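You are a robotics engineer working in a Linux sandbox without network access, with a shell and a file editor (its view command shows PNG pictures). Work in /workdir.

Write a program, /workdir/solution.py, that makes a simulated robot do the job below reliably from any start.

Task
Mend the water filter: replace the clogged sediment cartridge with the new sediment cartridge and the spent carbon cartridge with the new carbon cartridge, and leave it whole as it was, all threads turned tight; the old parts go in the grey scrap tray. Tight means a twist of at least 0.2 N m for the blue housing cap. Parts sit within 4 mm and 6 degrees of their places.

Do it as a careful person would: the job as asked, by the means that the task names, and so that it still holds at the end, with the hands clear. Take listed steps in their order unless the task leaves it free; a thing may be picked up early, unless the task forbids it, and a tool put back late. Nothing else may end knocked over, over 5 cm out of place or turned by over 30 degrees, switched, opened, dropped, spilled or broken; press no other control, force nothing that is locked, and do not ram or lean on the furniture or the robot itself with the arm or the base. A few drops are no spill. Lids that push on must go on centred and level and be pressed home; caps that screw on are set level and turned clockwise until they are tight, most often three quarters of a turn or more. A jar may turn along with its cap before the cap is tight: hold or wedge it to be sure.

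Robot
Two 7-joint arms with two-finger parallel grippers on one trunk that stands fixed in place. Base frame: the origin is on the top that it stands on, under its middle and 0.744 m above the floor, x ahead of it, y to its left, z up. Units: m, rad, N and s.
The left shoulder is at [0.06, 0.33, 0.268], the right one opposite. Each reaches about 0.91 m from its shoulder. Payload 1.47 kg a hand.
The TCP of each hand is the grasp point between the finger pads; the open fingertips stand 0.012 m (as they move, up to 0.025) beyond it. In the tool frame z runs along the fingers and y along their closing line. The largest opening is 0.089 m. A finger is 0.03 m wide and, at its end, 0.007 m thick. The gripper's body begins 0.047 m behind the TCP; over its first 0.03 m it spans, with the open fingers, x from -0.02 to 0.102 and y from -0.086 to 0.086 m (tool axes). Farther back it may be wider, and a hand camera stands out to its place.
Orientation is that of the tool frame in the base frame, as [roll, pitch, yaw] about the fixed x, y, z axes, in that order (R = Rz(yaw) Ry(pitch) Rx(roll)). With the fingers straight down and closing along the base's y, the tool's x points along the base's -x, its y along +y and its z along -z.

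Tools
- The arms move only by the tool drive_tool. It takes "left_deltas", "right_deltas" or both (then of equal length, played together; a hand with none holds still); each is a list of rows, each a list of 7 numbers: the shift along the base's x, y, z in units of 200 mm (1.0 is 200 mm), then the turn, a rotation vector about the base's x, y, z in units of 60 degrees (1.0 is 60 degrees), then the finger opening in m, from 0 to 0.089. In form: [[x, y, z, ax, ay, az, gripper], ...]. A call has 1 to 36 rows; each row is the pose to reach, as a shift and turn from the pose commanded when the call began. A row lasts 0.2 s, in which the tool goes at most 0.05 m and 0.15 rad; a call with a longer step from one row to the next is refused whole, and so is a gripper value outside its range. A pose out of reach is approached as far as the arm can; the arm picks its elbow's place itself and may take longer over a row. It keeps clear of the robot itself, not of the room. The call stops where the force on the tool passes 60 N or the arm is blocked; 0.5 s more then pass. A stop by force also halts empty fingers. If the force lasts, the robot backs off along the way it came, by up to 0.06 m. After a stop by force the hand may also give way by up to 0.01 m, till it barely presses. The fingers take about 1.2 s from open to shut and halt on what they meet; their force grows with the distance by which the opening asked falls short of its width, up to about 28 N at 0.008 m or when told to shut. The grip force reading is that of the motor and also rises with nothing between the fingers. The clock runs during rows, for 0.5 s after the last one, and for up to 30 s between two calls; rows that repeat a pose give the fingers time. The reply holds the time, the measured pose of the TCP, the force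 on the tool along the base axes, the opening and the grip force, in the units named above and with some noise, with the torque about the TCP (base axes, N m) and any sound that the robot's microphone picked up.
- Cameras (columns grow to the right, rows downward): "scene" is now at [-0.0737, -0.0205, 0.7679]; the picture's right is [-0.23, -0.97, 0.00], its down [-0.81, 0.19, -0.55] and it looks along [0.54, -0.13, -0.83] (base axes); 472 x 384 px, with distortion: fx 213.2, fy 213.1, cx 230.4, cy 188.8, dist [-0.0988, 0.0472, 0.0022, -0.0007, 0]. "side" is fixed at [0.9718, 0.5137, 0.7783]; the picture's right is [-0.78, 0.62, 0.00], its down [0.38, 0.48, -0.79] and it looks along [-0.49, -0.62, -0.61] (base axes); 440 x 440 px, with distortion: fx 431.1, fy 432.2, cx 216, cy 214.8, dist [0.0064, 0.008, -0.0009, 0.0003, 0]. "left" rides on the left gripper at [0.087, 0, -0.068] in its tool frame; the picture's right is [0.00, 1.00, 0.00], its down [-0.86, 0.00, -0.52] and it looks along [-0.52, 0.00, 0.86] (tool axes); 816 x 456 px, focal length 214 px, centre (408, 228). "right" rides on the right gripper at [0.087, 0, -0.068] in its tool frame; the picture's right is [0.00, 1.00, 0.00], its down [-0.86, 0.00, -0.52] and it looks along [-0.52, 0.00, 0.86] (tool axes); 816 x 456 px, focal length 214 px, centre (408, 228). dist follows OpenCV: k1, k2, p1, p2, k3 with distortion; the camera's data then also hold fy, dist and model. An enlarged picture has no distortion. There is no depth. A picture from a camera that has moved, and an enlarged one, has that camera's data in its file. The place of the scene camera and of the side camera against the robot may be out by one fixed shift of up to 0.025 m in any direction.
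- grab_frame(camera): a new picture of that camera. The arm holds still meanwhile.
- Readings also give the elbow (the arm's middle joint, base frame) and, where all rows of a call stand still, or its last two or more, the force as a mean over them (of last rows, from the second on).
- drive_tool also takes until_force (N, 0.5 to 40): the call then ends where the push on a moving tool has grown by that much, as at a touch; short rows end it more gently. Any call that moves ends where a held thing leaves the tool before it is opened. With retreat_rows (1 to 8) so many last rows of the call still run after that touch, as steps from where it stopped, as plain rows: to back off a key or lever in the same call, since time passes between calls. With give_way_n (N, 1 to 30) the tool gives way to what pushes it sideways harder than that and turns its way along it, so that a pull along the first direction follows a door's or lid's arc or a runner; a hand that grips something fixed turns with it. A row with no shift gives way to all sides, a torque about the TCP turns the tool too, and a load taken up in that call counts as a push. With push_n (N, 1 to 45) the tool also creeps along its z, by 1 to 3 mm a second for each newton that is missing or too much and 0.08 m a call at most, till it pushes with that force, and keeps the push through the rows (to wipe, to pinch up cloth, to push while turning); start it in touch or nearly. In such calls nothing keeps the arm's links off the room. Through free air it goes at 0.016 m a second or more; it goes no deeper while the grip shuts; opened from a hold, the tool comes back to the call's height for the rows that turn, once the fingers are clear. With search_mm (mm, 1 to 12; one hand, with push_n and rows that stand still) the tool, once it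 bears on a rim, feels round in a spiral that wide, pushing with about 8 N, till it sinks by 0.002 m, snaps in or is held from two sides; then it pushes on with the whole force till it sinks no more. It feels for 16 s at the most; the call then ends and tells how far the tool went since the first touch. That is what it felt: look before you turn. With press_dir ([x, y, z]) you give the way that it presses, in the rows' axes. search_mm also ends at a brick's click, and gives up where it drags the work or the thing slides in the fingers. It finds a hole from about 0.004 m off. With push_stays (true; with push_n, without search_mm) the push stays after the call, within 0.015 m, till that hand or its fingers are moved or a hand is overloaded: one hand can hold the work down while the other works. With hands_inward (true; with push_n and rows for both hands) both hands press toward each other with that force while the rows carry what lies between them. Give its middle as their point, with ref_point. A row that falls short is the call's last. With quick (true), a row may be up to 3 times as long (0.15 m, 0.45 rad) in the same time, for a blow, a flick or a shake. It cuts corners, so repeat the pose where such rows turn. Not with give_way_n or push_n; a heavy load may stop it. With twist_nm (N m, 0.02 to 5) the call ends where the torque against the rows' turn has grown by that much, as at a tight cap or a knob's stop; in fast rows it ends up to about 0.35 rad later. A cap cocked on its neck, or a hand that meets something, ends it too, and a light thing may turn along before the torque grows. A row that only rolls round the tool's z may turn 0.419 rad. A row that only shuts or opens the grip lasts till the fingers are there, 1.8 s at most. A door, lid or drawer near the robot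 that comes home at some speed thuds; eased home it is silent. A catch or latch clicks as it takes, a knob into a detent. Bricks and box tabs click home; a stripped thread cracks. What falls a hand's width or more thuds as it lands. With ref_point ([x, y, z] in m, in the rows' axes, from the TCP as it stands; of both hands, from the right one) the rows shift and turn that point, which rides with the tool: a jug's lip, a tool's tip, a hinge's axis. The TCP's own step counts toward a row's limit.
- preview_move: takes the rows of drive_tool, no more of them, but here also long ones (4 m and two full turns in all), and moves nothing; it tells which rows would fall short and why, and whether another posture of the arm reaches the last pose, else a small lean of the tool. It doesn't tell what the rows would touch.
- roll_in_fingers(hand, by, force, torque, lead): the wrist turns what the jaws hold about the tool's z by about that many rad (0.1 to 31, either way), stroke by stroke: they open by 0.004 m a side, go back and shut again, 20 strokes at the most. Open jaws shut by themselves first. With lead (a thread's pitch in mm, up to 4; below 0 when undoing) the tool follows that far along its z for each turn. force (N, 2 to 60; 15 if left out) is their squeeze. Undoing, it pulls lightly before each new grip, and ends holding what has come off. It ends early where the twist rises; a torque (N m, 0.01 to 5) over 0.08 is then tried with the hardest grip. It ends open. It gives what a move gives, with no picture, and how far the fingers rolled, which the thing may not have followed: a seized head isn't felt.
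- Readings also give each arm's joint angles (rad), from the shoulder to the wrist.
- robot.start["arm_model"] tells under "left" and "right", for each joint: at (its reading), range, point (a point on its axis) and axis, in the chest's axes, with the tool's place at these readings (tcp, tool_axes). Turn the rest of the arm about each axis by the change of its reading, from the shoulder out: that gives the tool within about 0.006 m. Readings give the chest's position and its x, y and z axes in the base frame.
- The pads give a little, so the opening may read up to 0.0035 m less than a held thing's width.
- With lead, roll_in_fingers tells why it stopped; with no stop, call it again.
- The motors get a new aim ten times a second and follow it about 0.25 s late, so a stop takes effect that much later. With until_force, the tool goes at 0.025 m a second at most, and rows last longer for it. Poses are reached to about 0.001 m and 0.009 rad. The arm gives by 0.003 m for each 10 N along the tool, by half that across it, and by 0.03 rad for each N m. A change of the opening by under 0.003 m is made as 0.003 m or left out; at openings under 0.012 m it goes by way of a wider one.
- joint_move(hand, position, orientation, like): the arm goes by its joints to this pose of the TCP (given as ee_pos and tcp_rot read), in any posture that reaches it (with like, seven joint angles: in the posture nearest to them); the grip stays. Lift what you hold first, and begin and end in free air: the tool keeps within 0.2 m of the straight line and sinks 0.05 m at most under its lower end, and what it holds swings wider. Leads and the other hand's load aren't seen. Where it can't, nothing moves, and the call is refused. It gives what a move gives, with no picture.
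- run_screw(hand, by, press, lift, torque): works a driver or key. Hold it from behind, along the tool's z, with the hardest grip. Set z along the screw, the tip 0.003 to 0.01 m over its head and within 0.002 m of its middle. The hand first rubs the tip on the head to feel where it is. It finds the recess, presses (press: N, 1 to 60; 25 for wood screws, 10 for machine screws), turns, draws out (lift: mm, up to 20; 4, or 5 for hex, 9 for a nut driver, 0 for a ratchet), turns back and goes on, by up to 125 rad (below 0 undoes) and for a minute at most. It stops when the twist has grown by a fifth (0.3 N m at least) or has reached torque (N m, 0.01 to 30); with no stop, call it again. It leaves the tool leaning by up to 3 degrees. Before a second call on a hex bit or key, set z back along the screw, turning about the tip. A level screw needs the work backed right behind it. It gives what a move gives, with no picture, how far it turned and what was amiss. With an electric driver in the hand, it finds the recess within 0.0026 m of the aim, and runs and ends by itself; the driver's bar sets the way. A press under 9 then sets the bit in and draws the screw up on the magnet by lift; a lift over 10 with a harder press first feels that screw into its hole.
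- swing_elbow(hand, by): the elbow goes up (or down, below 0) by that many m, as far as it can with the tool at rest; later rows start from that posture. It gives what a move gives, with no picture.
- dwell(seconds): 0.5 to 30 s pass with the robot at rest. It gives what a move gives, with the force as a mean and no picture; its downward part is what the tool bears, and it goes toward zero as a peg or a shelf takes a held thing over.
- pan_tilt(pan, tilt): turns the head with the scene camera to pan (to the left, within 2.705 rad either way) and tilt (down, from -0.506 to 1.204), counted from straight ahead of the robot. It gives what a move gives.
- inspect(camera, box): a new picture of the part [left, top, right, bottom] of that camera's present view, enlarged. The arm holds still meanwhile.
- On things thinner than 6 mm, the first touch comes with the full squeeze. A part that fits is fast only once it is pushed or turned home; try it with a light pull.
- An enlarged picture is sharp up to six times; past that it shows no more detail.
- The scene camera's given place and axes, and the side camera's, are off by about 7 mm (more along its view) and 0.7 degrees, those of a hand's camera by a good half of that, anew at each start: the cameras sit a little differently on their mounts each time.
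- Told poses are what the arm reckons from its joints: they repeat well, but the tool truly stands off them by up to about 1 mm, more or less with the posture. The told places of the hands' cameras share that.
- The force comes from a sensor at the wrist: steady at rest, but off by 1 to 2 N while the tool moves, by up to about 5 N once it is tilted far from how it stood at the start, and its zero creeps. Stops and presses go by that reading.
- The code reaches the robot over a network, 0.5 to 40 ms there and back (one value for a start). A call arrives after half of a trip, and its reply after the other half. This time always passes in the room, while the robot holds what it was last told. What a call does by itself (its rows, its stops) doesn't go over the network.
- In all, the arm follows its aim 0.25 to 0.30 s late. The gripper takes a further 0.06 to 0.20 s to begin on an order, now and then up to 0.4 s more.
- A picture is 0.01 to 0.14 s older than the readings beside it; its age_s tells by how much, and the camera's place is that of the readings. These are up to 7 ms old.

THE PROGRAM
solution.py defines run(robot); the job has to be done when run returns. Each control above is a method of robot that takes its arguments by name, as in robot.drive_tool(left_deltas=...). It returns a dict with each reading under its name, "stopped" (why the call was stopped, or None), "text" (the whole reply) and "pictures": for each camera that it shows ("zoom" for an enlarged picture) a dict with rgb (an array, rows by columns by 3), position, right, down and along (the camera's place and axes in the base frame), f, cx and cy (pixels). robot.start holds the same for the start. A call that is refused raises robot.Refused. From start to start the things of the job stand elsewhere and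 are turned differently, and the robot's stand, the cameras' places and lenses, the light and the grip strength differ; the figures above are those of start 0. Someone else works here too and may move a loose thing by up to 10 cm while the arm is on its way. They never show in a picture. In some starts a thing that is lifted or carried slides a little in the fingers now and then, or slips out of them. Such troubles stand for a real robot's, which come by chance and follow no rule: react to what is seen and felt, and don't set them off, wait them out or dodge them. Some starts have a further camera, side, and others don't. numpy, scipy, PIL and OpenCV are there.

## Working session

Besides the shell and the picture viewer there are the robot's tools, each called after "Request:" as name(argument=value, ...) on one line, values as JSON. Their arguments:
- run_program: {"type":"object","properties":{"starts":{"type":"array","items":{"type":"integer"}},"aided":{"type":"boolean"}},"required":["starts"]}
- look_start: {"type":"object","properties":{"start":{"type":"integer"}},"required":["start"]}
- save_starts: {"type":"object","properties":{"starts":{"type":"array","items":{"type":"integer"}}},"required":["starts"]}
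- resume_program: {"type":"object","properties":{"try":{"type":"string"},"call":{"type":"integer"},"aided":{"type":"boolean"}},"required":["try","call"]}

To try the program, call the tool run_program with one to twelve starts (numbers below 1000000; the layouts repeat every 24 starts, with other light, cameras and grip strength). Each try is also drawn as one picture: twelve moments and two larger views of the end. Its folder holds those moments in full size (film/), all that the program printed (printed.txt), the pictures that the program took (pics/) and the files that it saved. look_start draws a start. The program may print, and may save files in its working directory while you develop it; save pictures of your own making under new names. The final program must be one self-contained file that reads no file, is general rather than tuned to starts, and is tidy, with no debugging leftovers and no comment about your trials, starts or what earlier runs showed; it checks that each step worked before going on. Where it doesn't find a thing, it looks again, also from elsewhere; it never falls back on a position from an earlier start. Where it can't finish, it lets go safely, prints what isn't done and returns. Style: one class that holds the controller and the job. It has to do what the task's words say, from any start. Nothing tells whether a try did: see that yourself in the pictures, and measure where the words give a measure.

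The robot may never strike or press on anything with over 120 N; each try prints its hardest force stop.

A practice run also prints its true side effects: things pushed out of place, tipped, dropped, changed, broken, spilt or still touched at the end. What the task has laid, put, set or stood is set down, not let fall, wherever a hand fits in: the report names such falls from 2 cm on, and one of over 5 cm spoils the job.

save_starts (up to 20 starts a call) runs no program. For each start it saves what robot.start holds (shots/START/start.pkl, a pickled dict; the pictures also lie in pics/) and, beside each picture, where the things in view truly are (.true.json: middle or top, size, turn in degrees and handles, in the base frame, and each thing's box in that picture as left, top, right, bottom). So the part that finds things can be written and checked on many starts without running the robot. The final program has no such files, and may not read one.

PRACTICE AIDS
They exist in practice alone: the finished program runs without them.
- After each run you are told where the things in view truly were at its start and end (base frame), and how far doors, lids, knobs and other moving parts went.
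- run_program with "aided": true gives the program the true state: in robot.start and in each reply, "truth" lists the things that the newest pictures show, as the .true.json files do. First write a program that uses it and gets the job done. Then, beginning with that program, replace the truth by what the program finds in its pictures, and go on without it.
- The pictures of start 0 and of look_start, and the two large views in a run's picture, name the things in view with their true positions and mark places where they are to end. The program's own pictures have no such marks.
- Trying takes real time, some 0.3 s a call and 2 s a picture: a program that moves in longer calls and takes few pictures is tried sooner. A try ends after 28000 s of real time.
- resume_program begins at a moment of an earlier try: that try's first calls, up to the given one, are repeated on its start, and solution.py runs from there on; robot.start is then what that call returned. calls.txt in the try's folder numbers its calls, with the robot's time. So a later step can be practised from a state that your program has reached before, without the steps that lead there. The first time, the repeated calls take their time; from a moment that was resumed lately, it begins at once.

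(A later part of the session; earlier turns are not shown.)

```bash
cd /workdir && wc -l src/*.py && cat src/00_head.py src/10_motion.py
```

```text
  251 src/00_head.py
  170 src/10_motion.py
  176 src/20_model.py
  203 src/30_vision.py
  231 src/40_find.py
  128 src/50_look.py
  241 src/60_handle.py
  292 src/70_job.py
 1692 total
"""Replaces the sediment and carbon cartridges of a three stage water filter.

The hand cameras find the parts by matching the outlines of turned shapes in several views.
Grasps and paths are chosen against a model of what stands on the table, and each step is
checked by sight or touch before the next one begins.
"""
import itertools
import warnings
from types import SimpleNamespace

import cv2
import numpy as np
from scipy.optimize import least_squares
from scipy.spatial.transform import Rotation

UP, LEFTWARD = np.array([0.0, 0.0, 1.0]), np.array([0.0, 1.0, 0.0])

# The robot (m, rad). Each link of an arm is a vector in that link's own axes.
SHOULDER = {"left": np.array([0.06, 0.33, 0.268]), "right": np.array([0.06, -0.33, 0.268])}
OTHER = {"left": "right", "right": "left"}
JOINT_SIGNS = {"left": np.array([-1, 1, -1, 1, -1, 1, -1]), "right": np.ones(7)}
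UPPER_ARM, FOREARM, HAND = np.array([[0.0525, 0, 0.293], [-0.0775, 0, 0.3425], [-0.076, 0, 0.247]])
ARM_RADIUS = 0.048
WIDEST = 0.089
HAND_CAMERA = np.array([0.087, 0.0, -0.068])
FINGERS_DOWN = np.diag([1.0, -1.0, -1.0])

# How far the tool gives to a sideways push, beyond what its readings show (m per N).
GIVE = 0.00015

# For each joint, the range that is comfortable and the range that is allowed.
EASY_RANGE = np.array([[-1.6, -1.0, -1.0, 1.2, -2.0, -1.0, -2.0], [1.6, 1.2, 1.0, 2.6, 2.0, 2.1, 2.0]])
FULL_RANGE = np.array([[-2.1, -1.6, -2.0, 0.58, -2.6, -1.55, -2.9], [2.1, 1.7, 2.0, 3.05, 2.6, 2.6, 2.9]])

# Joint angles of either arm: waiting at the side, and looking over the table.
REST = np.array([0.24, -0.37, -0.6, 1.77, -0.2, 1.67, 0.2])
SURVEY = np.array([[0.33, -0.86, -0.35, 2.35, -0.38, 1.29, 0.35], [0.3, 0.05, -0.52, 1.65, 0.03, 1.15, -0.02],
                   [0.4, 0.0, 0.0, 1.77, 0.0, 0.92, 0.0], [0.85, -0.48, 0.0, 2.06, 0.0, 1.56, 0.0]])

# The corners of the space that a hand stays in for a close look (m); what stands beside the table is unknown.
LOOK_SPACE = np.array([[0.12, -0.46, 0.0], [0.9, 0.46, 0.6]])

# The parts' proportions (m); all are multiplied by the scale measured on the filter.
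LENGTH, RADIUS, BORE = 0.120, 0.0221, 0.0074
CAP_HEIGHT, CAP_RADIUS = 0.068, 0.0323
KNOB_HEIGHT, KNOB_RADIUS = 0.021, 0.0202
SPACING = 0.0843
SEAT_HEIGHT, RIM_HEIGHT, CAP_MIDDLE = 0.031, 0.122, 0.145
HOUSING_RADIUS = 0.029
INLET = (-0.36, 0.04, 0.052)

# The other things on the table (m).
TRAY_HALF_SIZES, LEAFLET_HALF_SIZES = (0.102, 0.131, 0.018), (0.21, 0.15, 0.008)

# The thread's rise per radian and in all (m); the twist that counts as tight, and that aimed at (N m).
THREAD_LEAD, THREAD_DEPTH = 0.004 / (2 * np.pi), 0.008
TIGHT, FIRM = 0.25, 0.45

# How deep a knob is gripped (m), and how far the wrist rolls to each side in a stroke (rad).
KNOB_BITE, STROKE = 0.016, 2.3

# How far a held part may have slid down in the fingers, how far off the hand waits, and how far it pushes (m).
SAG, STAND_OFF, PUSH = 0.016, 0.065, 0.06

# The filter's housings, in their order.
STAGES = ("sediment", "carbon", "resin")

# How the cartridges look: the colour of the body, that of the ends, and the ends' chamfer.
LOOKS = {"new sediment cartridge": ("white", "white", 0.002),
         "new carbon cartridge": ("black", "green", 0.0),
         "clogged sediment cartridge": ("brown", "brown", 0.002),
         "spent carbon cartridge": ("grey", "olive", 0.0)}

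# What a shape is recognised by: two kinds of edges, then colours. A shape's score is the product
# of its cues' scores; those listed with a floor and a power count for less than the others.
CUES = ["ring", "side", "blue", "green", "black", "white", "brown", "grey", "olive", "hollow", "inside", "outside"]
CUE_WEIGHTS = {"ring": (0.1, 0.8), "side": (0.1, 0.5), "hollow": (0.1, 0.5), "outside": (0.1, 0.5)}
RECOGNISED, CERTAIN = 0.22, 0.42

# The table map: its corner, cell size and cell counts along x and y.
MAP_CORNER, MAP_CELL, MAP_SHAPE = np.array([-0.1, -0.8]), 0.004, (290, 400)


def unit(v):
    return v / np.maximum(np.linalg.norm(v, axis=-1, keepdims=True), 1e-9)


def turn(rotvec):
    return Rotation.from_rotvec(rotvec).as_matrix()


def rotvec(matrix):
    return Rotation.from_matrix(matrix).as_rotvec()


def heading(angle):
    return np.stack([np.cos(angle), np.sin(angle), 0 * angle], axis=-1)


def frame_about(axis):
    """Axes whose z is the given one and whose x is level."""
    x = unit(np.cross(UP, axis) + [1e-6, 0, 0])
    return np.column_stack([x, np.cross(axis, x), axis])


def link_frames(angles):
    """The axes of an arm's links, from the shoulder out, for an array of angles for each joint."""
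    turns = [turn(angle[:, None] * (LEFTWARD if i % 2 else UP)) for i, angle in enumerate(angles)]
    return list(itertools.accumulate(turns, np.matmul))


def arm_at(hand, joints):
    """For rows of joint angles: the tool's positions, its axes, and the centres of balls that cover the arm."""
    frames, shoulder = link_frames((joints * JOINT_SIGNS[hand]).T), SHOULDER[hand]
    elbow = shoulder + frames[2] @ UPPER_ARM
    balls = [shoulder + frames[1] @ [0, aside, along]
             for aside, along in ((0.07, 0), (0.07, 0.04), (0.06, 0.08), (0, 0.16), (0, 0.24))]
    balls += [elbow, elbow - 0.06 * frames[3][:, :, 1]]
    balls += [elbow + frames[3] @ (FOREARM * [1, 1, share]) for share in np.linspace(0.2, 1, 5)]
    return elbow + frames[3] @ FOREARM + frames[5] @ HAND, frames[6] * [-1, -1, 1], np.stack(balls, axis=1)


def joints_for(hand, positions, tools, q3, bend):
    """Joint angles for tool poses, given for each the third joint's angle and the sign of the sixth.

    The arm is solved for an assumed place of the wrist, which is then corrected in turn.
    """
    flanges, positions = tools * [-1, -1, 1], positions - SHOULDER[hand]
    upper, fore = np.linalg.norm([UPPER_ARM, FOREARM], axis=1)
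    wrist, swivel = positions - HAND[2] * tools[:, :, 2], turn(q3[:, None] * UP)
    for _ in range(8):
        q4 = (np.arccos(np.clip((np.sum(wrist ** 2, axis=1) - upper ** 2 - fore ** 2) / (2 * upper * fore), -1, 1))
              + np.arccos(UPPER_ARM @ FOREARM / (upper * fore)))
        x, y, z = np.einsum("nij,nj->in", swivel, UPPER_ARM + turn(q4[:, None] * LEFTWARD) @ FOREARM)
        ahead = np.sqrt(np.maximum(wrist[:, 0] ** 2 + wrist[:, 1] ** 2 - y ** 2, 0))
        q1 = np.arctan2(wrist[:, 1], wrist[:, 0]) - np.arctan2(y, ahead)
        q2 = np.arctan2(ahead, wrist[:, 2]) - np.arctan2(x, z)
        rest = link_frames([q1, q2, q3, q4])[3].transpose(0, 2, 1) @ flanges
        q7 = np.arctan2(bend * rest[:, 2, 1], -bend * rest[:, 2, 0])
        wrist = positions - flanges @ turn(-q7[:, None] * UP) @ HAND
    q5, q6 = np.arctan2(bend * rest[:, 1, 2], bend * rest[:, 0, 2]), bend * np.arccos(np.clip(rest[:, 2, 2], -1, 1))
    return np.column_stack([q1, q2, q3, q4, q5, q6, q7]) * JOINT_SIGNS[hand]


def solid(centre, frame, half_sizes, radius=0.0, wall=0.0):
    """A box whose upright edges are rounded out by radius; with a wall it is open at both ends."""
    return SimpleNamespace(centre=centre, frame=frame, half=np.array(half_sizes), radius=radius, wall=wall)


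def distance_to(body, points):
    """The signed distance of points from a solid."""
    local = (points - body.centre).reshape(-1, 3) @ body.frame
    x, y, z = (np.abs(local) - body.half).T
    aside = np.hypot(np.maximum(x, 0), np.maximum(y, 0)) + np.minimum(np.maximum(x, y), 0) - body.radius
    if body.wall:
        aside = np.maximum(aside, -aside - body.wall)
    outside = np.hypot(np.maximum(aside, 0), np.maximum(z, 0))
    return (outside + np.minimum(np.maximum(aside, z), 0)).reshape(points.shape[:-1])


def cell_distances(mask):
    """For each cell of the map, how far it is from the nearest one outside the mask."""
    return cv2.distanceTransform(mask.astype(np.uint8), cv2.DIST_L2, 5) * MAP_CELL


def lattice(*ranges):
    return np.stack(np.meshgrid(*ranges, indexing="ij"), axis=-1)


def fingertip(width):
    """How far the fingertips stand beyond the TCP; they swing out as the jaws close."""
    return np.sqrt(0.055 ** 2 - ((width - 0.018) / 2) ** 2) - 0.030


def hand_boxes(width):
    """The hand as boxes (x, y and z ranges in tool axes): first the jaws, then the body."""
    tip, gap = fingertip(width), width / 2
    jaw = [((-0.015, 0.015), (gap, gap + 0.008), (tip - 0.02, tip)),
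           ((-0.015, 0.015), (gap, gap + 0.014), (tip - 0.045, tip - 0.02)),
           ((-0.015, 0.015), (gap, gap + 0.028), (tip - 0.056, tip - 0.045)),
           ((-0.016, 0.016), (0.0, gap + 0.041), (-0.08, tip - 0.056))]
    return jaw + [(x, (-y[1], -y[0]), z) for x, y, z in jaw] + [
        ((-0.022, 0.04), (-0.05, 0.05), (-0.077, -0.047)),
        ((-0.04, 0.04), (-0.055, 0.055), (-0.14, -0.077)),
        ((0.04, 0.112), (-0.024, 0.024), (-0.12, -0.05)),
        ((-0.042, 0.042), (-0.042, 0.042), (-0.28, -0.14))]


def hand_points(width):
    """Points on the surface of the fingers, and points on that of the rest of the hand."""
    shells = []
    for box in hand_boxes(width):
        grid = lattice(*[np.linspace(low, high, 2 + int((high - low) / 0.0199)) for low, high in box])
        shell = np.ones(grid.shape[:3], bool)
        shell[1:-1, 1:-1, 1:-1] = False
        shells.append(grid[shell])
    return np.concatenate(shells[0:3] + shells[4:7]), np.concatenate(shells[3:4] + shells[7:])[::2]


def shape_points(kind):
    """Sample points of a part's outline and colours, one column each.

    The rows are: height on the axis, radius, place on the arc (-1 to 1), whether it is the
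    far arc, the index of its cue in CUES, the end that must face the camera (or 0), and the
    least slope of the line of sight toward that end.
    """
    rows = []

    def arc(height, radius, count, far=0, face=0, cue="ring", slope=0.2):
        for place in np.linspace(-1, 1, 2 * count + 1)[1::2]:
            rows.append((height, radius, place, far, CUES.index(cue), face, slope * abs(face)))

    def sides(heights, radius, face=0):
        rows.extend((h, radius, place, 0, CUES.index("side"), face, -0.4) for h in heights for place in (-1, 1))

    if kind == "cap":
        top = CAP_HEIGHT / 2
        shoulder = top - KNOB_HEIGHT
        for height, face in ((-top, -1), (shoulder - 0.001, 1)):
            arc(height, CAP_RADIUS, 9)
            arc(height, CAP_RADIUS, 9, 1, face)
        for far, slope in ((0, -1.2), (1, 0.2)):
            arc(top - 0.001, KNOB_RADIUS, 9, far, 1, slope=slope)
        sides(np.linspace(-top + 0.005, shoulder - 0.005, 5), CAP_RADIUS)
        sides([top - 0.005, top - 0.011], KNOB_RADIUS, 1)
        for height in (-0.026, -0.008, 0.01):
            arc(height, CAP_RADIUS, 3, cue="blue")
        arc(top, 0.012, 3, 1, 1, "blue")
        arc(top, 0.008, 3, 1, 1, "outside", 0.6)
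        arc(0.0, 0.001, 1, 1, 1, "blue", -0.7)
        for far in (0, 1):
            arc(-top, CAP_RADIUS - 0.004, 4, far, -1)
            arc(-top, 0.01, 2, far, -1, "inside")
        return np.array(rows, np.float32).T

    body, ends, chamfer = LOOKS[kind]
    for end in (-1, 1):
        height = end * LENGTH / 2
        arc(height, RADIUS - chamfer, 4)
        arc(height, RADIUS - chamfer, 4, 1, end)
        for far in (0, 1):
            arc(height, BORE, 3, far, end)
            arc(height, 0.014, 2, far, end, ends)
            arc(height, 0.002, 1, far, end, "hollow")
        arc(height - end * 0.006, RADIUS, 2, cue=ends)
    sides(np.linspace(-0.05, 0.05, 6), RADIUS - 0.0005)
    for height in (-0.035, 0.0, 0.035):
        arc(height, RADIUS, 2, cue=body)
    return np.array(rows, np.float32).T


class FilterRepair:
    """The controller of both arms, and the job. A RuntimeError means that a step went wrong."""

    def __init__(self, robot):
        self.robot = robot
        self.reading = robot.start
        self.random = np.random.default_rng(0)
        self.opening = {hand: WIDEST for hand in SHOULDER}
        self.mount = {hand: np.zeros(6) for hand in SHOULDER}
        self.shapes = {kind: shape_points(kind) for kind in ["cap", *LOOKS]}
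        self.hand = "left"
        self.aim = {hand: self.measured(hand) for hand in SHOULDER}
        self.held = None
        self.scale, self.table = 1.03, 0.0
        self.filter = self.tray = None
        self.scenery = [solid(np.array([0.6, 0.0, 0.0]), np.eye(3), (0.38, 0.6, 0.26))]
        self.plain = np.ones(MAP_SHAPE)
        self.setbacks = 0

        def part(name, kind, slot, home):
            """slot is the housing that the part is in or on, and home the one where it belongs."""
            return SimpleNamespace(name=name, kind=kind, slot=slot, home=home, centre=None, axis=UP)

        self.caps = [part(f"{stage} housing's cap", "cap", slot, slot) for slot, stage in enumerate(STAGES)]
        self.new = [part(kind, kind, None, slot) for slot, kind in enumerate(list(LOOKS)[:2])]
        self.old = [part(kind, kind, slot, None) for slot, kind in enumerate(list(LOOKS)[2:])]
        self.parts = self.caps + self.new + self.old

    # ------------------------------------------------------------------ moving the working hand

    def measured(self, hand=None):
        hand = hand or self.hand
        return (np.array(self.reading[hand + "_ee_pos"]),
                Rotation.from_euler("xyz", self.reading[hand + "_tcp_rot"]).as_matrix())

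    def sensed(self, name):
        return np.array(self.reading[f"{self.hand}_{name}"])

    def still_holds(self):
        return self.sensed("width") > self.held.width - 0.012 and self.sensed("grasp_force") > 8

    def note(self, reading):
        """Takes in the reply to a move, and tells whether the move was stopped."""
        self.reading = reading
        if reading["stopped"]:
            self.aim[self.hand] = self.measured()
        if self.held and not self.still_holds():
            raise RuntimeError(f"the {self.held.part.name} slipped out of the fingers")
        return bool(reading["stopped"])

    def rows_to(self, poses):
        position, tool = self.aim[self.hand]
        return np.array([[*(p - position) / 0.2, *rotvec(r @ tool.T) * 3 / np.pi, self.opening[self.hand]]
                         for p, r in poses])

    def send(self, rows, **options):
        """One call of drive_tool. Keeps track of the commanded pose, from which the rows count."""
        reading = self.robot.drive_tool(**{self.hand + "_deltas": rows.tolist()}, **options)
        position, tool = self.aim[self.hand]
        self.aim[self.hand] = position + 0.2 * rows[-1, :3], turn(rows[-1, 3:6] * np.pi / 3) @ tool
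        return self.note(reading)

    def move(self, position, tool=None, step=0.03, **options):
        """Goes straight to a pose, by step metres a row. Tells whether it was stopped or fell short."""
        start, axes = self.aim[self.hand]
        swing = np.zeros(3) if tool is None else rotvec(tool @ axes.T)
        count = 1 + int(max(np.linalg.norm(position - start) / step, np.linalg.norm(swing) / 0.12))
        shares = np.linspace(0, 1, min(count, 36) + 1)[1:]
        rows = self.rows_to([(start + share * (position - start), turn(share * swing) @ axes) for share in shares])
        if self.send(rows, **options) or np.linalg.norm(self.measured()[0] - position) > 0.005:
            self.aim[self.hand] = self.measured()
            return True
        return False

    def shift(self, offset, **options):
        return self.move(self.aim[self.hand][0] + offset, **options)

    def grip(self, opening):
        self.opening[self.hand] = min(opening, WIDEST)
        self.send(self.rows_to([self.aim[self.hand]] * 3))

    def spin(self, angle, step, lead=0.0, **options):
        """Rolls the upright tool anticlockwise, by step radians a row, rising by lead metres a radian."""
        angles = np.linspace(0, angle, 2 + int(abs(angle) / step))[1:37]
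        rows = [[0, 0, a * lead / 0.2, 0, 0, a * 3 / np.pi, self.opening[self.hand]] for a in angles]
        return self.send(np.array(rows), **options)

    def in_reach(self, poses):
        """Asks the robot whether the hand can go through the poses on straight lines."""
        rows = self.rows_to(poses).tolist()
        return not rows or "every row is in reach" in self.robot.preview_move(**{self.hand + "_deltas": rows})["text"]

    def route(self, goal, plain=True):
        """The joint angles at the corners of a short way to the goal's that keeps clear of things, or None.

        The plain ways only raise the shoulder near their ends; the others take random detours.
        """
        start, width, ways = self.sensed("joint angles"), self.sensed("width"), []
        rises = np.array(sorted(itertools.product((0.0, 0.15, 0.3, 0.5, 0.8), repeat=2), key=sum))
        raised = -rises[..., None] * np.eye(7)[1]
        detours = np.tile(raised[:15], (4, 1, 1)) + self.random.normal(0, 0.25, (60, 2, 7))
        for count, offsets in enumerate([*raised, *detours] if plain else detours):
            corners = np.vstack([start, np.clip([start, goal] + offsets, *FULL_RANGE), goal])
            counts = np.abs(np.diff(corners, axis=0)) @ [20, 20, 16, 16, 8, 10, 4]
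            path = [np.linspace(a, b, int(n) + 2)[1:] for a, b, n in zip(corners, corners[1:], counts)]
            positions, tools, balls = arm_at(self.hand, np.vstack([start, *path]))
            gaps = np.min([*self.gaps(positions, tools, width, self.held), self.arm_room(balls)], axis=0)
            if gaps.min() > min(np.clip(gaps[-1] - 0.002, 0.001, 0.006), gaps[0] - 0.002):
                cost = 1 + (np.maximum(0.045 - gaps, 0) / 0.008) ** 2 + self.shoulder_strain(balls)
                ways.append((cost.sum(), corners))
            if gaps.min() > min(0.045, gaps[0] - 0.001, gaps[-1] - 0.001) > 0.025 or (count > 23 and len(ways) > 3):
                break
        return min(ways, key=lambda way: way[0])[1] if ways else None

    def swing_to(self, joints, pose=None):
        """Goes by the joints to a posture, ending at the tool pose if one is given. Tells whether there was a way."""
        for plain in (True, False, False):
            corners = self.route(joints, plain)
            if corners is None:
                break
            hops = np.vstack([np.linspace(a, b, int(np.abs(b - a)[:6].max() / 0.9) + 2)[1:]
                              for a, b in zip(corners, corners[1:]) if np.any(a != b)] or [joints])
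            poses = list(zip(*arm_at(self.hand, hops)[:2]))
            if all(self.hop(like, *stop) for like, stop in zip(hops, poses[:-1] + [pose or poses[-1]])):
                return True
        return False

    def hop(self, joints, position, tool):
        """One call of joint_move. Tells whether the robot took it."""
        with warnings.catch_warnings():
            warnings.simplefilter("ignore", UserWarning)
            orientation = Rotation.from_matrix(tool).as_euler("xyz")
        try:
            reading = self.robot.joint_move(hand=self.hand, position=position.tolist(),
                                            orientation=orientation.tolist(), like=joints.tolist())
        except self.robot.Refused:
            return False
        self.aim[self.hand] = position, tool
        if self.note(reading):
            self.mark_obstacle(position)
            raise RuntimeError(f"the arm was stopped: {reading['stopped']}")
        return True

    def mark_obstacle(self, target):
        """After a stop: something stands in the hand's way to the target, or else the arm needs a wider berth."""
        here = self.measured()[0]
        if "force" in self.reading["stopped"]:
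            ahead = (here + 0.09 * unit((target - here) * [1, 1, 0])) * [1, 1, 0]
            self.scenery.append(solid(ahead, np.eye(3), (0, 0, here[2]), 0.02))
        else:
            for body in self.scenery:
                body.half = body.half + 0.015

    def travel(self, position, tool, *later):
        """Goes to a tool pose, in a posture from which it can shift to later positions. Tells whether it could."""
        joints, costs = self.postures(self.hand, tool[None], *[stop[None] for stop in (position, *later)])
        costs = costs[:, 0] + 0.15 * np.abs(joints[:, 0] - self.sensed("joint angles")).sum(axis=1)
        return any(self.swing_to(joints[i, 0], (position, tool)) and self.in_reach([(stop, tool) for stop in later])
                   for i in np.argsort(costs)[:3] if costs[i] < costs.min() + 3)

    def assume(self, joints):
        if not self.swing_to(joints):
            raise RuntimeError("there is no free way for the arm")

    def use(self, hand):
        """Makes this the working hand; the other one waits at its side."""
        if hand != self.hand:
            self.assume(REST)
            self.hand = hand
```

```bash
cd /workdir && cat src/20_model.py; cat mk.sh; cat ed.py; cat t28.py; cat e5.py
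```

```text
    # ------------------------------------------------------------------ what stands on the table

    def on_filter(self, slot, height, aside=0.0):
        """A point over the given housing (0 sediment, 1 carbon, 2 resin), in the parts' proportions."""
        x, y, yaw = self.filter
        return [x, y, self.table] + turn(yaw * UP) @ [(slot - 1) * SPACING, aside, height] * self.scale

    def seat(self, part, slot):
        """Where the middle of a cap or a cartridge is when it is in its place."""
        return self.on_filter(slot, CAP_MIDDLE if part.kind == "cap" else SEAT_HEIGHT + LENGTH / 2)

    def set_filter(self, pose, rises=(0.0, 0.0, 0.0)):
        """Puts the filter at (x, y, yaw) with the parts in it; rises tell how high the caps stand."""
        self.filter = np.array(pose)
        for part in self.parts:
            if part.slot is not None:
                part.centre = self.seat(part, part.slot) + (part.kind == "cap") * rises[part.slot] * UP
                part.axis = UP

    def pin_filter(self, slot, point):
        """Shifts the filter and the parts in it so that a housing's axis passes through a point."""
        self.filter = self.filter + (point - self.on_filter(slot, 0)) * [1, 1, 0]
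        for part in self.parts:
            if part.slot is not None:
                part.centre = np.append(self.on_filter(part.slot, 0)[:2], part.centre[2])

    def open_slots(self):
        return [slot for slot in range(3) if all(cap.slot != slot for cap in self.caps)]

    def vacant_slots(self, part):
        """The housings that the part could have fallen onto or into."""
        rivals = [other for other in (self.caps if part.kind == "cap" else self.parts) if other is not part]
        return [slot for slot in range(3) if all(other.slot != slot for other in rivals)]

    def in_tray(self, part):
        local = np.abs((part.centre - self.tray.centre) @ self.tray.frame)
        foot = part.centre[2] - self.underside(part, part.axis) - self.table
        return part.slot is None and np.all(local[:2] < self.tray.half[:2] - 0.015) and foot < 0.015

    @staticmethod
    def upright(part):
        return part.axis[2] > (0.94 if part.kind == "cap" else 0.99)

    def size(self, part):
        """Half the part's length, and its radius."""
        return np.array([CAP_HEIGHT / 2, CAP_RADIUS] if part.kind == "cap" else [LENGTH / 2, RADIUS]) * self.scale

    def profile(self, part):
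        """Heights on the part's axis, and its radii there."""
        half, radius = self.size(part)
        if part.kind != "cap":
            return np.linspace(-half, half, 5), np.full(5, radius)
        return (np.array([-half, -half / 3, half - KNOB_HEIGHT * self.scale, half]),
                np.array([radius] * 3 + [KNOB_RADIUS * self.scale]))

    def underside(self, part, axis):
        """How far the part's lowest point is below its middle."""
        heights, radii = self.profile(part)
        return np.max(radii * np.hypot(axis[..., :1], axis[..., 1:2]) - heights * axis[..., 2:], axis=-1)

    def solids(self, without=None):
        """Everything known on the table but the given part."""
        s, level = self.scale, np.eye(3)
        mast = self.robot.start["pictures"]["scene"]["position"] * np.array([0.3, 0.3, 0.0])
        behind = solid(np.array([-0.33, 0.0, 0.0]), level, (0.2, 1.0, 0.35))
        bodies = [solid(mast, level, (0, 0, 0.8), 0.05), behind, *self.scenery]
        for shoulder in SHOULDER.values():
            foot = shoulder * [1, 1, 0]
            bodies += [solid(foot, level, (0.08, 0.08, 0.004)), solid(foot, level, (0, 0, 0.3), 0.064),
                       solid(shoulder + [-0.018, 0.075, 0.025], level, (0, 0, 0.08), 0.058)]
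        if self.tray is None:
            return bodies
        frame = turn(self.filter[2] * UP)
        bodies += [self.tray, solid(self.on_filter(1.06, 0.015, 0.012), frame, (0.136 * s, 0.058 * s, 0.016 * s)),
                   solid(self.on_filter(2.4, 0.06, 0.07), frame, (0, 0.025 * s, 0.06 * s), 0.012),
                   solid(self.on_filter(*INLET), frame, (0, 0, 0.015 * s), 0.009)]
        for slot in range(3):
            bodies.append(solid(self.on_filter(slot, RIM_HEIGHT / 2), frame, (0, 0, RIM_HEIGHT * s / 2),
                                HOUSING_RADIUS * s, 0.003))
        for part in self.parts:
            if part is not without and part.centre is not None:
                (half, radius), frame = self.size(part), frame_about(part.axis)
                knob = KNOB_HEIGHT * s / 2 if part.kind == "cap" else 0.0
                bodies.append(solid(part.centre - knob * part.axis, frame, (0, 0, half - knob), radius))
                if knob:
                    bodies.append(solid(part.centre, frame, (0, 0, half), KNOB_RADIUS * s))
        return bodies

    def clearance(self, points, without=None):
        """The points' distances from the things on the table, up to 0.1 m."""
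        flat = points.reshape(-1, 3)
        low, high, nearest = flat.min(axis=0), flat.max(axis=0), np.full(len(flat), 0.1)
        for body in self.solids(without):
            extent = np.abs(body.frame) @ (body.half + [body.radius, body.radius, 0]) + 0.1
            if np.all(low < body.centre + extent) and np.all(high > body.centre - extent):
                near = np.flatnonzero(flat[:, 2] < body.centre[2] + extent[2])
                for i in (1, 0):
                    near = near[np.abs(flat[near, i] - body.centre[i]) < extent[i]]
                nearest[near] = np.minimum(nearest[near], distance_to(body, flat[near]))
        return nearest.reshape(points.shape[:-1])

    def part_points(self, part, centre, axis):
        rings = [height * UP + radius * heading(np.arange(10) * np.pi / 5) for height, radius in zip(*self.profile(part))]
        return centre + np.concatenate(rings) @ frame_about(axis).T

    def gaps(self, positions, tools, width, hold=None, without=None):
        """At each tool pose, the room left for the fingers, for the rest of the hand, and for the load."""
        def room(points):
            points = positions[:, None] + points @ tools.transpose(0, 2, 1)
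            nearest = self.clearance(points, hold.part if hold else without)
            return np.minimum(nearest, points[..., 2] - self.table).min(axis=1)

        load = [self.part_points(hold.part, hold.centre, hold.axis)] if hold else []
        return [room(points) for points in (*hand_points(width), *load)]

    def arm_room(self, balls):
        """The room left for an arm beyond its shoulder."""
        return self.clearance(balls[:, 3:]).min(axis=1) - ARM_RADIUS

    def postures(self, hand, tools, *stops):
        """The arm's postures for rows of tool axes, each to be taken through a row of every stop's positions.

        For each way to hold the elbow and the wrist, and for each row, returns the joint angles at the
        first stop and how awkward the posture is: 0 if easy, infinite if out of reach or in collision.
        """
        ways = np.array([(0, 1), (-0.6, 1), (0.6, 1), (-1.1, 1), (0, -1), (-0.6, -1), (0.6, -1)])
        shape = (len(stops), len(ways), len(tools))
        positions = np.repeat(stops, len(ways), axis=0).reshape(-1, 3)
        q3, bend = np.tile(np.repeat(ways, len(tools), axis=0).T, len(stops))
        tools = np.tile(tools, (len(stops) * len(ways), 1, 1))
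        joints = joints_for(hand, positions, tools, q3, bend)
        reached, _, balls = arm_at(hand, joints)
        beyond = np.maximum(np.max((joints[:, None] - EASY_RANGE) / (FULL_RANGE - EASY_RANGE), axis=1), 0)
        cost = (3 * np.sum(beyond ** 2, axis=1) + joints ** 2 @ [0, 0, 0.5, 0, 0.15, 0, 0.02] + 1 + tools[:, 2, 2]
                + 2 * np.maximum(1 - np.abs(joints[:, 5]) / 0.4, 0) ** 2)
        for body in self.scenery:
            gap = distance_to(body, balls[:, :3]) - ARM_RADIUS
            cost += np.sum((np.maximum([0.018, 0.024, 0.026] - gap, 0) / 0.008) ** 2, axis=1)
        room = np.zeros(len(cost))
        possible = (np.linalg.norm(reached - positions, axis=1) < 0.006) & (beyond.max(axis=1) < 1)
        if possible.any():
            room[possible] = self.arm_room(balls[possible])
        cost = np.where(room > 0.006, cost + 4 * np.maximum(1 - room / 0.045, 0) ** 2, np.inf).reshape(shape)
        joints = joints.reshape(*shape, 7)
        return joints[0], np.where(np.ptp(joints, axis=0).max(axis=2) < 1.2, cost.max(axis=0), np.inf)

    def crowding(self, positions, tools, width, without):
        """How near the hand comes to things at each tool pose: 0 if clear, infinite if it touches."""
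        fingers, body = self.gaps(positions, tools, width, without=without)
        cost = 2 * np.maximum(1 - fingers / 0.008, 0) ** 2 + 4 * np.maximum(1 - body / 0.035, 0) ** 2
        return np.where((fingers > 0.0005) & (body > 0.004), cost, np.inf)

    def free_spots(self, part, hands, toward, count=8):
        """Roomy places on the bare table that the hands reach, the nearer to a point the better."""
        corners = [self.tray.centre + self.tray.frame @ (self.tray.half * [x, y, 0]) for x in (-1, 1) for y in (-1, 1)]
        known = corners + [self.on_filter(-0.5, 0), self.on_filter(2.5, 0), *SHOULDER.values()]
        known += [other.centre for other in self.parts if other.centre is not None]
        within = np.zeros(MAP_SHAPE, np.uint8)
        cells = ((np.array(known)[:, :2] - MAP_CORNER) / MAP_CELL)[:, ::-1].astype(np.int32)
        cv2.fillConvexPoly(within, cv2.convexHull(cells), 1)
        inset = cell_distances(within)
        points, plain, inset = (a[::3, ::3][inset[::3, ::3] > 0.01] for a in (self.map_points(0), self.plain, inset))
        room = self.clearance(points + 0.025 * UP, part)
        cost = (np.linalg.norm((points - toward)[:, :2], axis=1) + 5 * np.maximum(0.09 - room, 0)
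                + 10 * np.maximum(0.045 - plain, 0) + 3 * np.maximum(0.07 - inset, 0))
        for hand in hands:
            away = np.linalg.norm((points - SHOULDER[hand])[:, :2], axis=1)
            cost += 6 * np.maximum(np.abs(away - 0.46) - 0.15, 0)
        cost[room < self.size(part)[1] + 0.015] = np.inf
        spots = []
        while len(spots) < count and np.isfinite(cost.min()):
            best = np.argmin(cost)
            spots.append((points[best], 3 * cost[best]))
            cost[np.linalg.norm(points - points[best], axis=1) < 0.06] = np.inf
        return spots

#!/bin/bash
cd /workdir; cat src/*.py > final.py; if [ "$1" = final ]; then cp final.py solution.py; else cat final.py dev.py $1 > solution.py; fi; python3 -c "import ast;ast.parse(open('solution.py').read())"; wc -l final.py
def sub(f,*pairs):
    f='/workdir/src/'+[x for x in __import__('os').listdir('/workdir/src') if x.startswith(f)][0]
    s=open(f).read()
    for a,b in zip(pairs[::2],pairs[1::2]):
        assert s.count(a)==1,(s.count(a),a)
        s=s.replace(a,b)
    open(f,'w').write(s)
def meth(f,name,new):
    import re
    f='/workdir/src/'+[x for x in __import__('os').listdir('/workdir/src') if x.startswith(f)][0]
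    s=open(f).read(); a=s.index('    def '+name+'(')
    m=re.search(r'\n\n(    def |    @|    # ---|\ndef |\Z)',s[a:]); b=a+m.start()+2
    open(f,'w').write(s[:a]+(new.strip('\n')+'\n\n' if new else '')+s[b:])
from rp import *
def diag(m,goal):
    start=m.sensed('joint angles'); path=np.linspace(start,goal,25); P,T,B=arm_at(m.hand,path)
    G=np.array([*m.gaps(P,T,m.sensed('width'),m.held),m.arm_room(B)]); t=time.time(); r=m.route(goal)
    print('  ',goal.round(1),'g0',G[:,0].round(3),'gmin',G.min(axis=1).round(3),'gend',G[:,-1].round(3),r is not None,'%.1fs'%(time.time()-t))
V,M=run_of('106','024'); m=job(V,M,36); p=m.parts[4]; m.held=m.hold_of(p,1.25,0.036); m.reading=dict(m.reading); m.reading['right_joint angles']=[.17,.82,-.52,1.48,1.14,1.45,-2.5]; m.reading['right_width']=0.045
for c,(pos,tool),o,g in m.placings('right',m.held,m.table_goals(p,['right'],p.centre))[:5]:
    q,cc=m.postures('right',tool[None],pos[None]+0.05*UP,pos[None]); diag(m,q[cc.argmin(),0])
V,M=run_of('135','024'); m=job(V,M,140); p=m.parts[3]; m.held=m.hold_of(p,0.8,0.058); m.reading=dict(m.reading); m.reading['left_joint angles']=[1.03,.53,.08,2.24,-1.66,-.7,.73]; m.reading['left_width']=0.045
print()
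for c,(pos,tool),o,g in m.placings('left',m.held,m.table_goals(p,['left','right'],p.centre))[:4]:
    q,cc=m.postures('left',tool[None],pos[None]+0.05*UP,pos[None]); diag(m,q[cc.argmin(),0])
print(); m.held=None; p.centre=np.array([.0402,-.1984,.0105]); p.axis=unit(np.array([.91,.41,0])); m.reading['left_joint angles']=REST; m.reading['left_width']=0.07
g=m.plan(p,m.table_goals(p,['left','right'],p.centre)); pos,tool=m.stand_off(g.pose); print(g.hand,g.cost)
q,cc=m.postures('left',tool[None],pos[None],g.pose[0][None]); print(cc.T); diag(m,q[cc.argmin(),0])
def _exp(j):
    j.attempt(2, j.survey)
    for part in j.new: j.attempt(3, j.stand_up, part)
```

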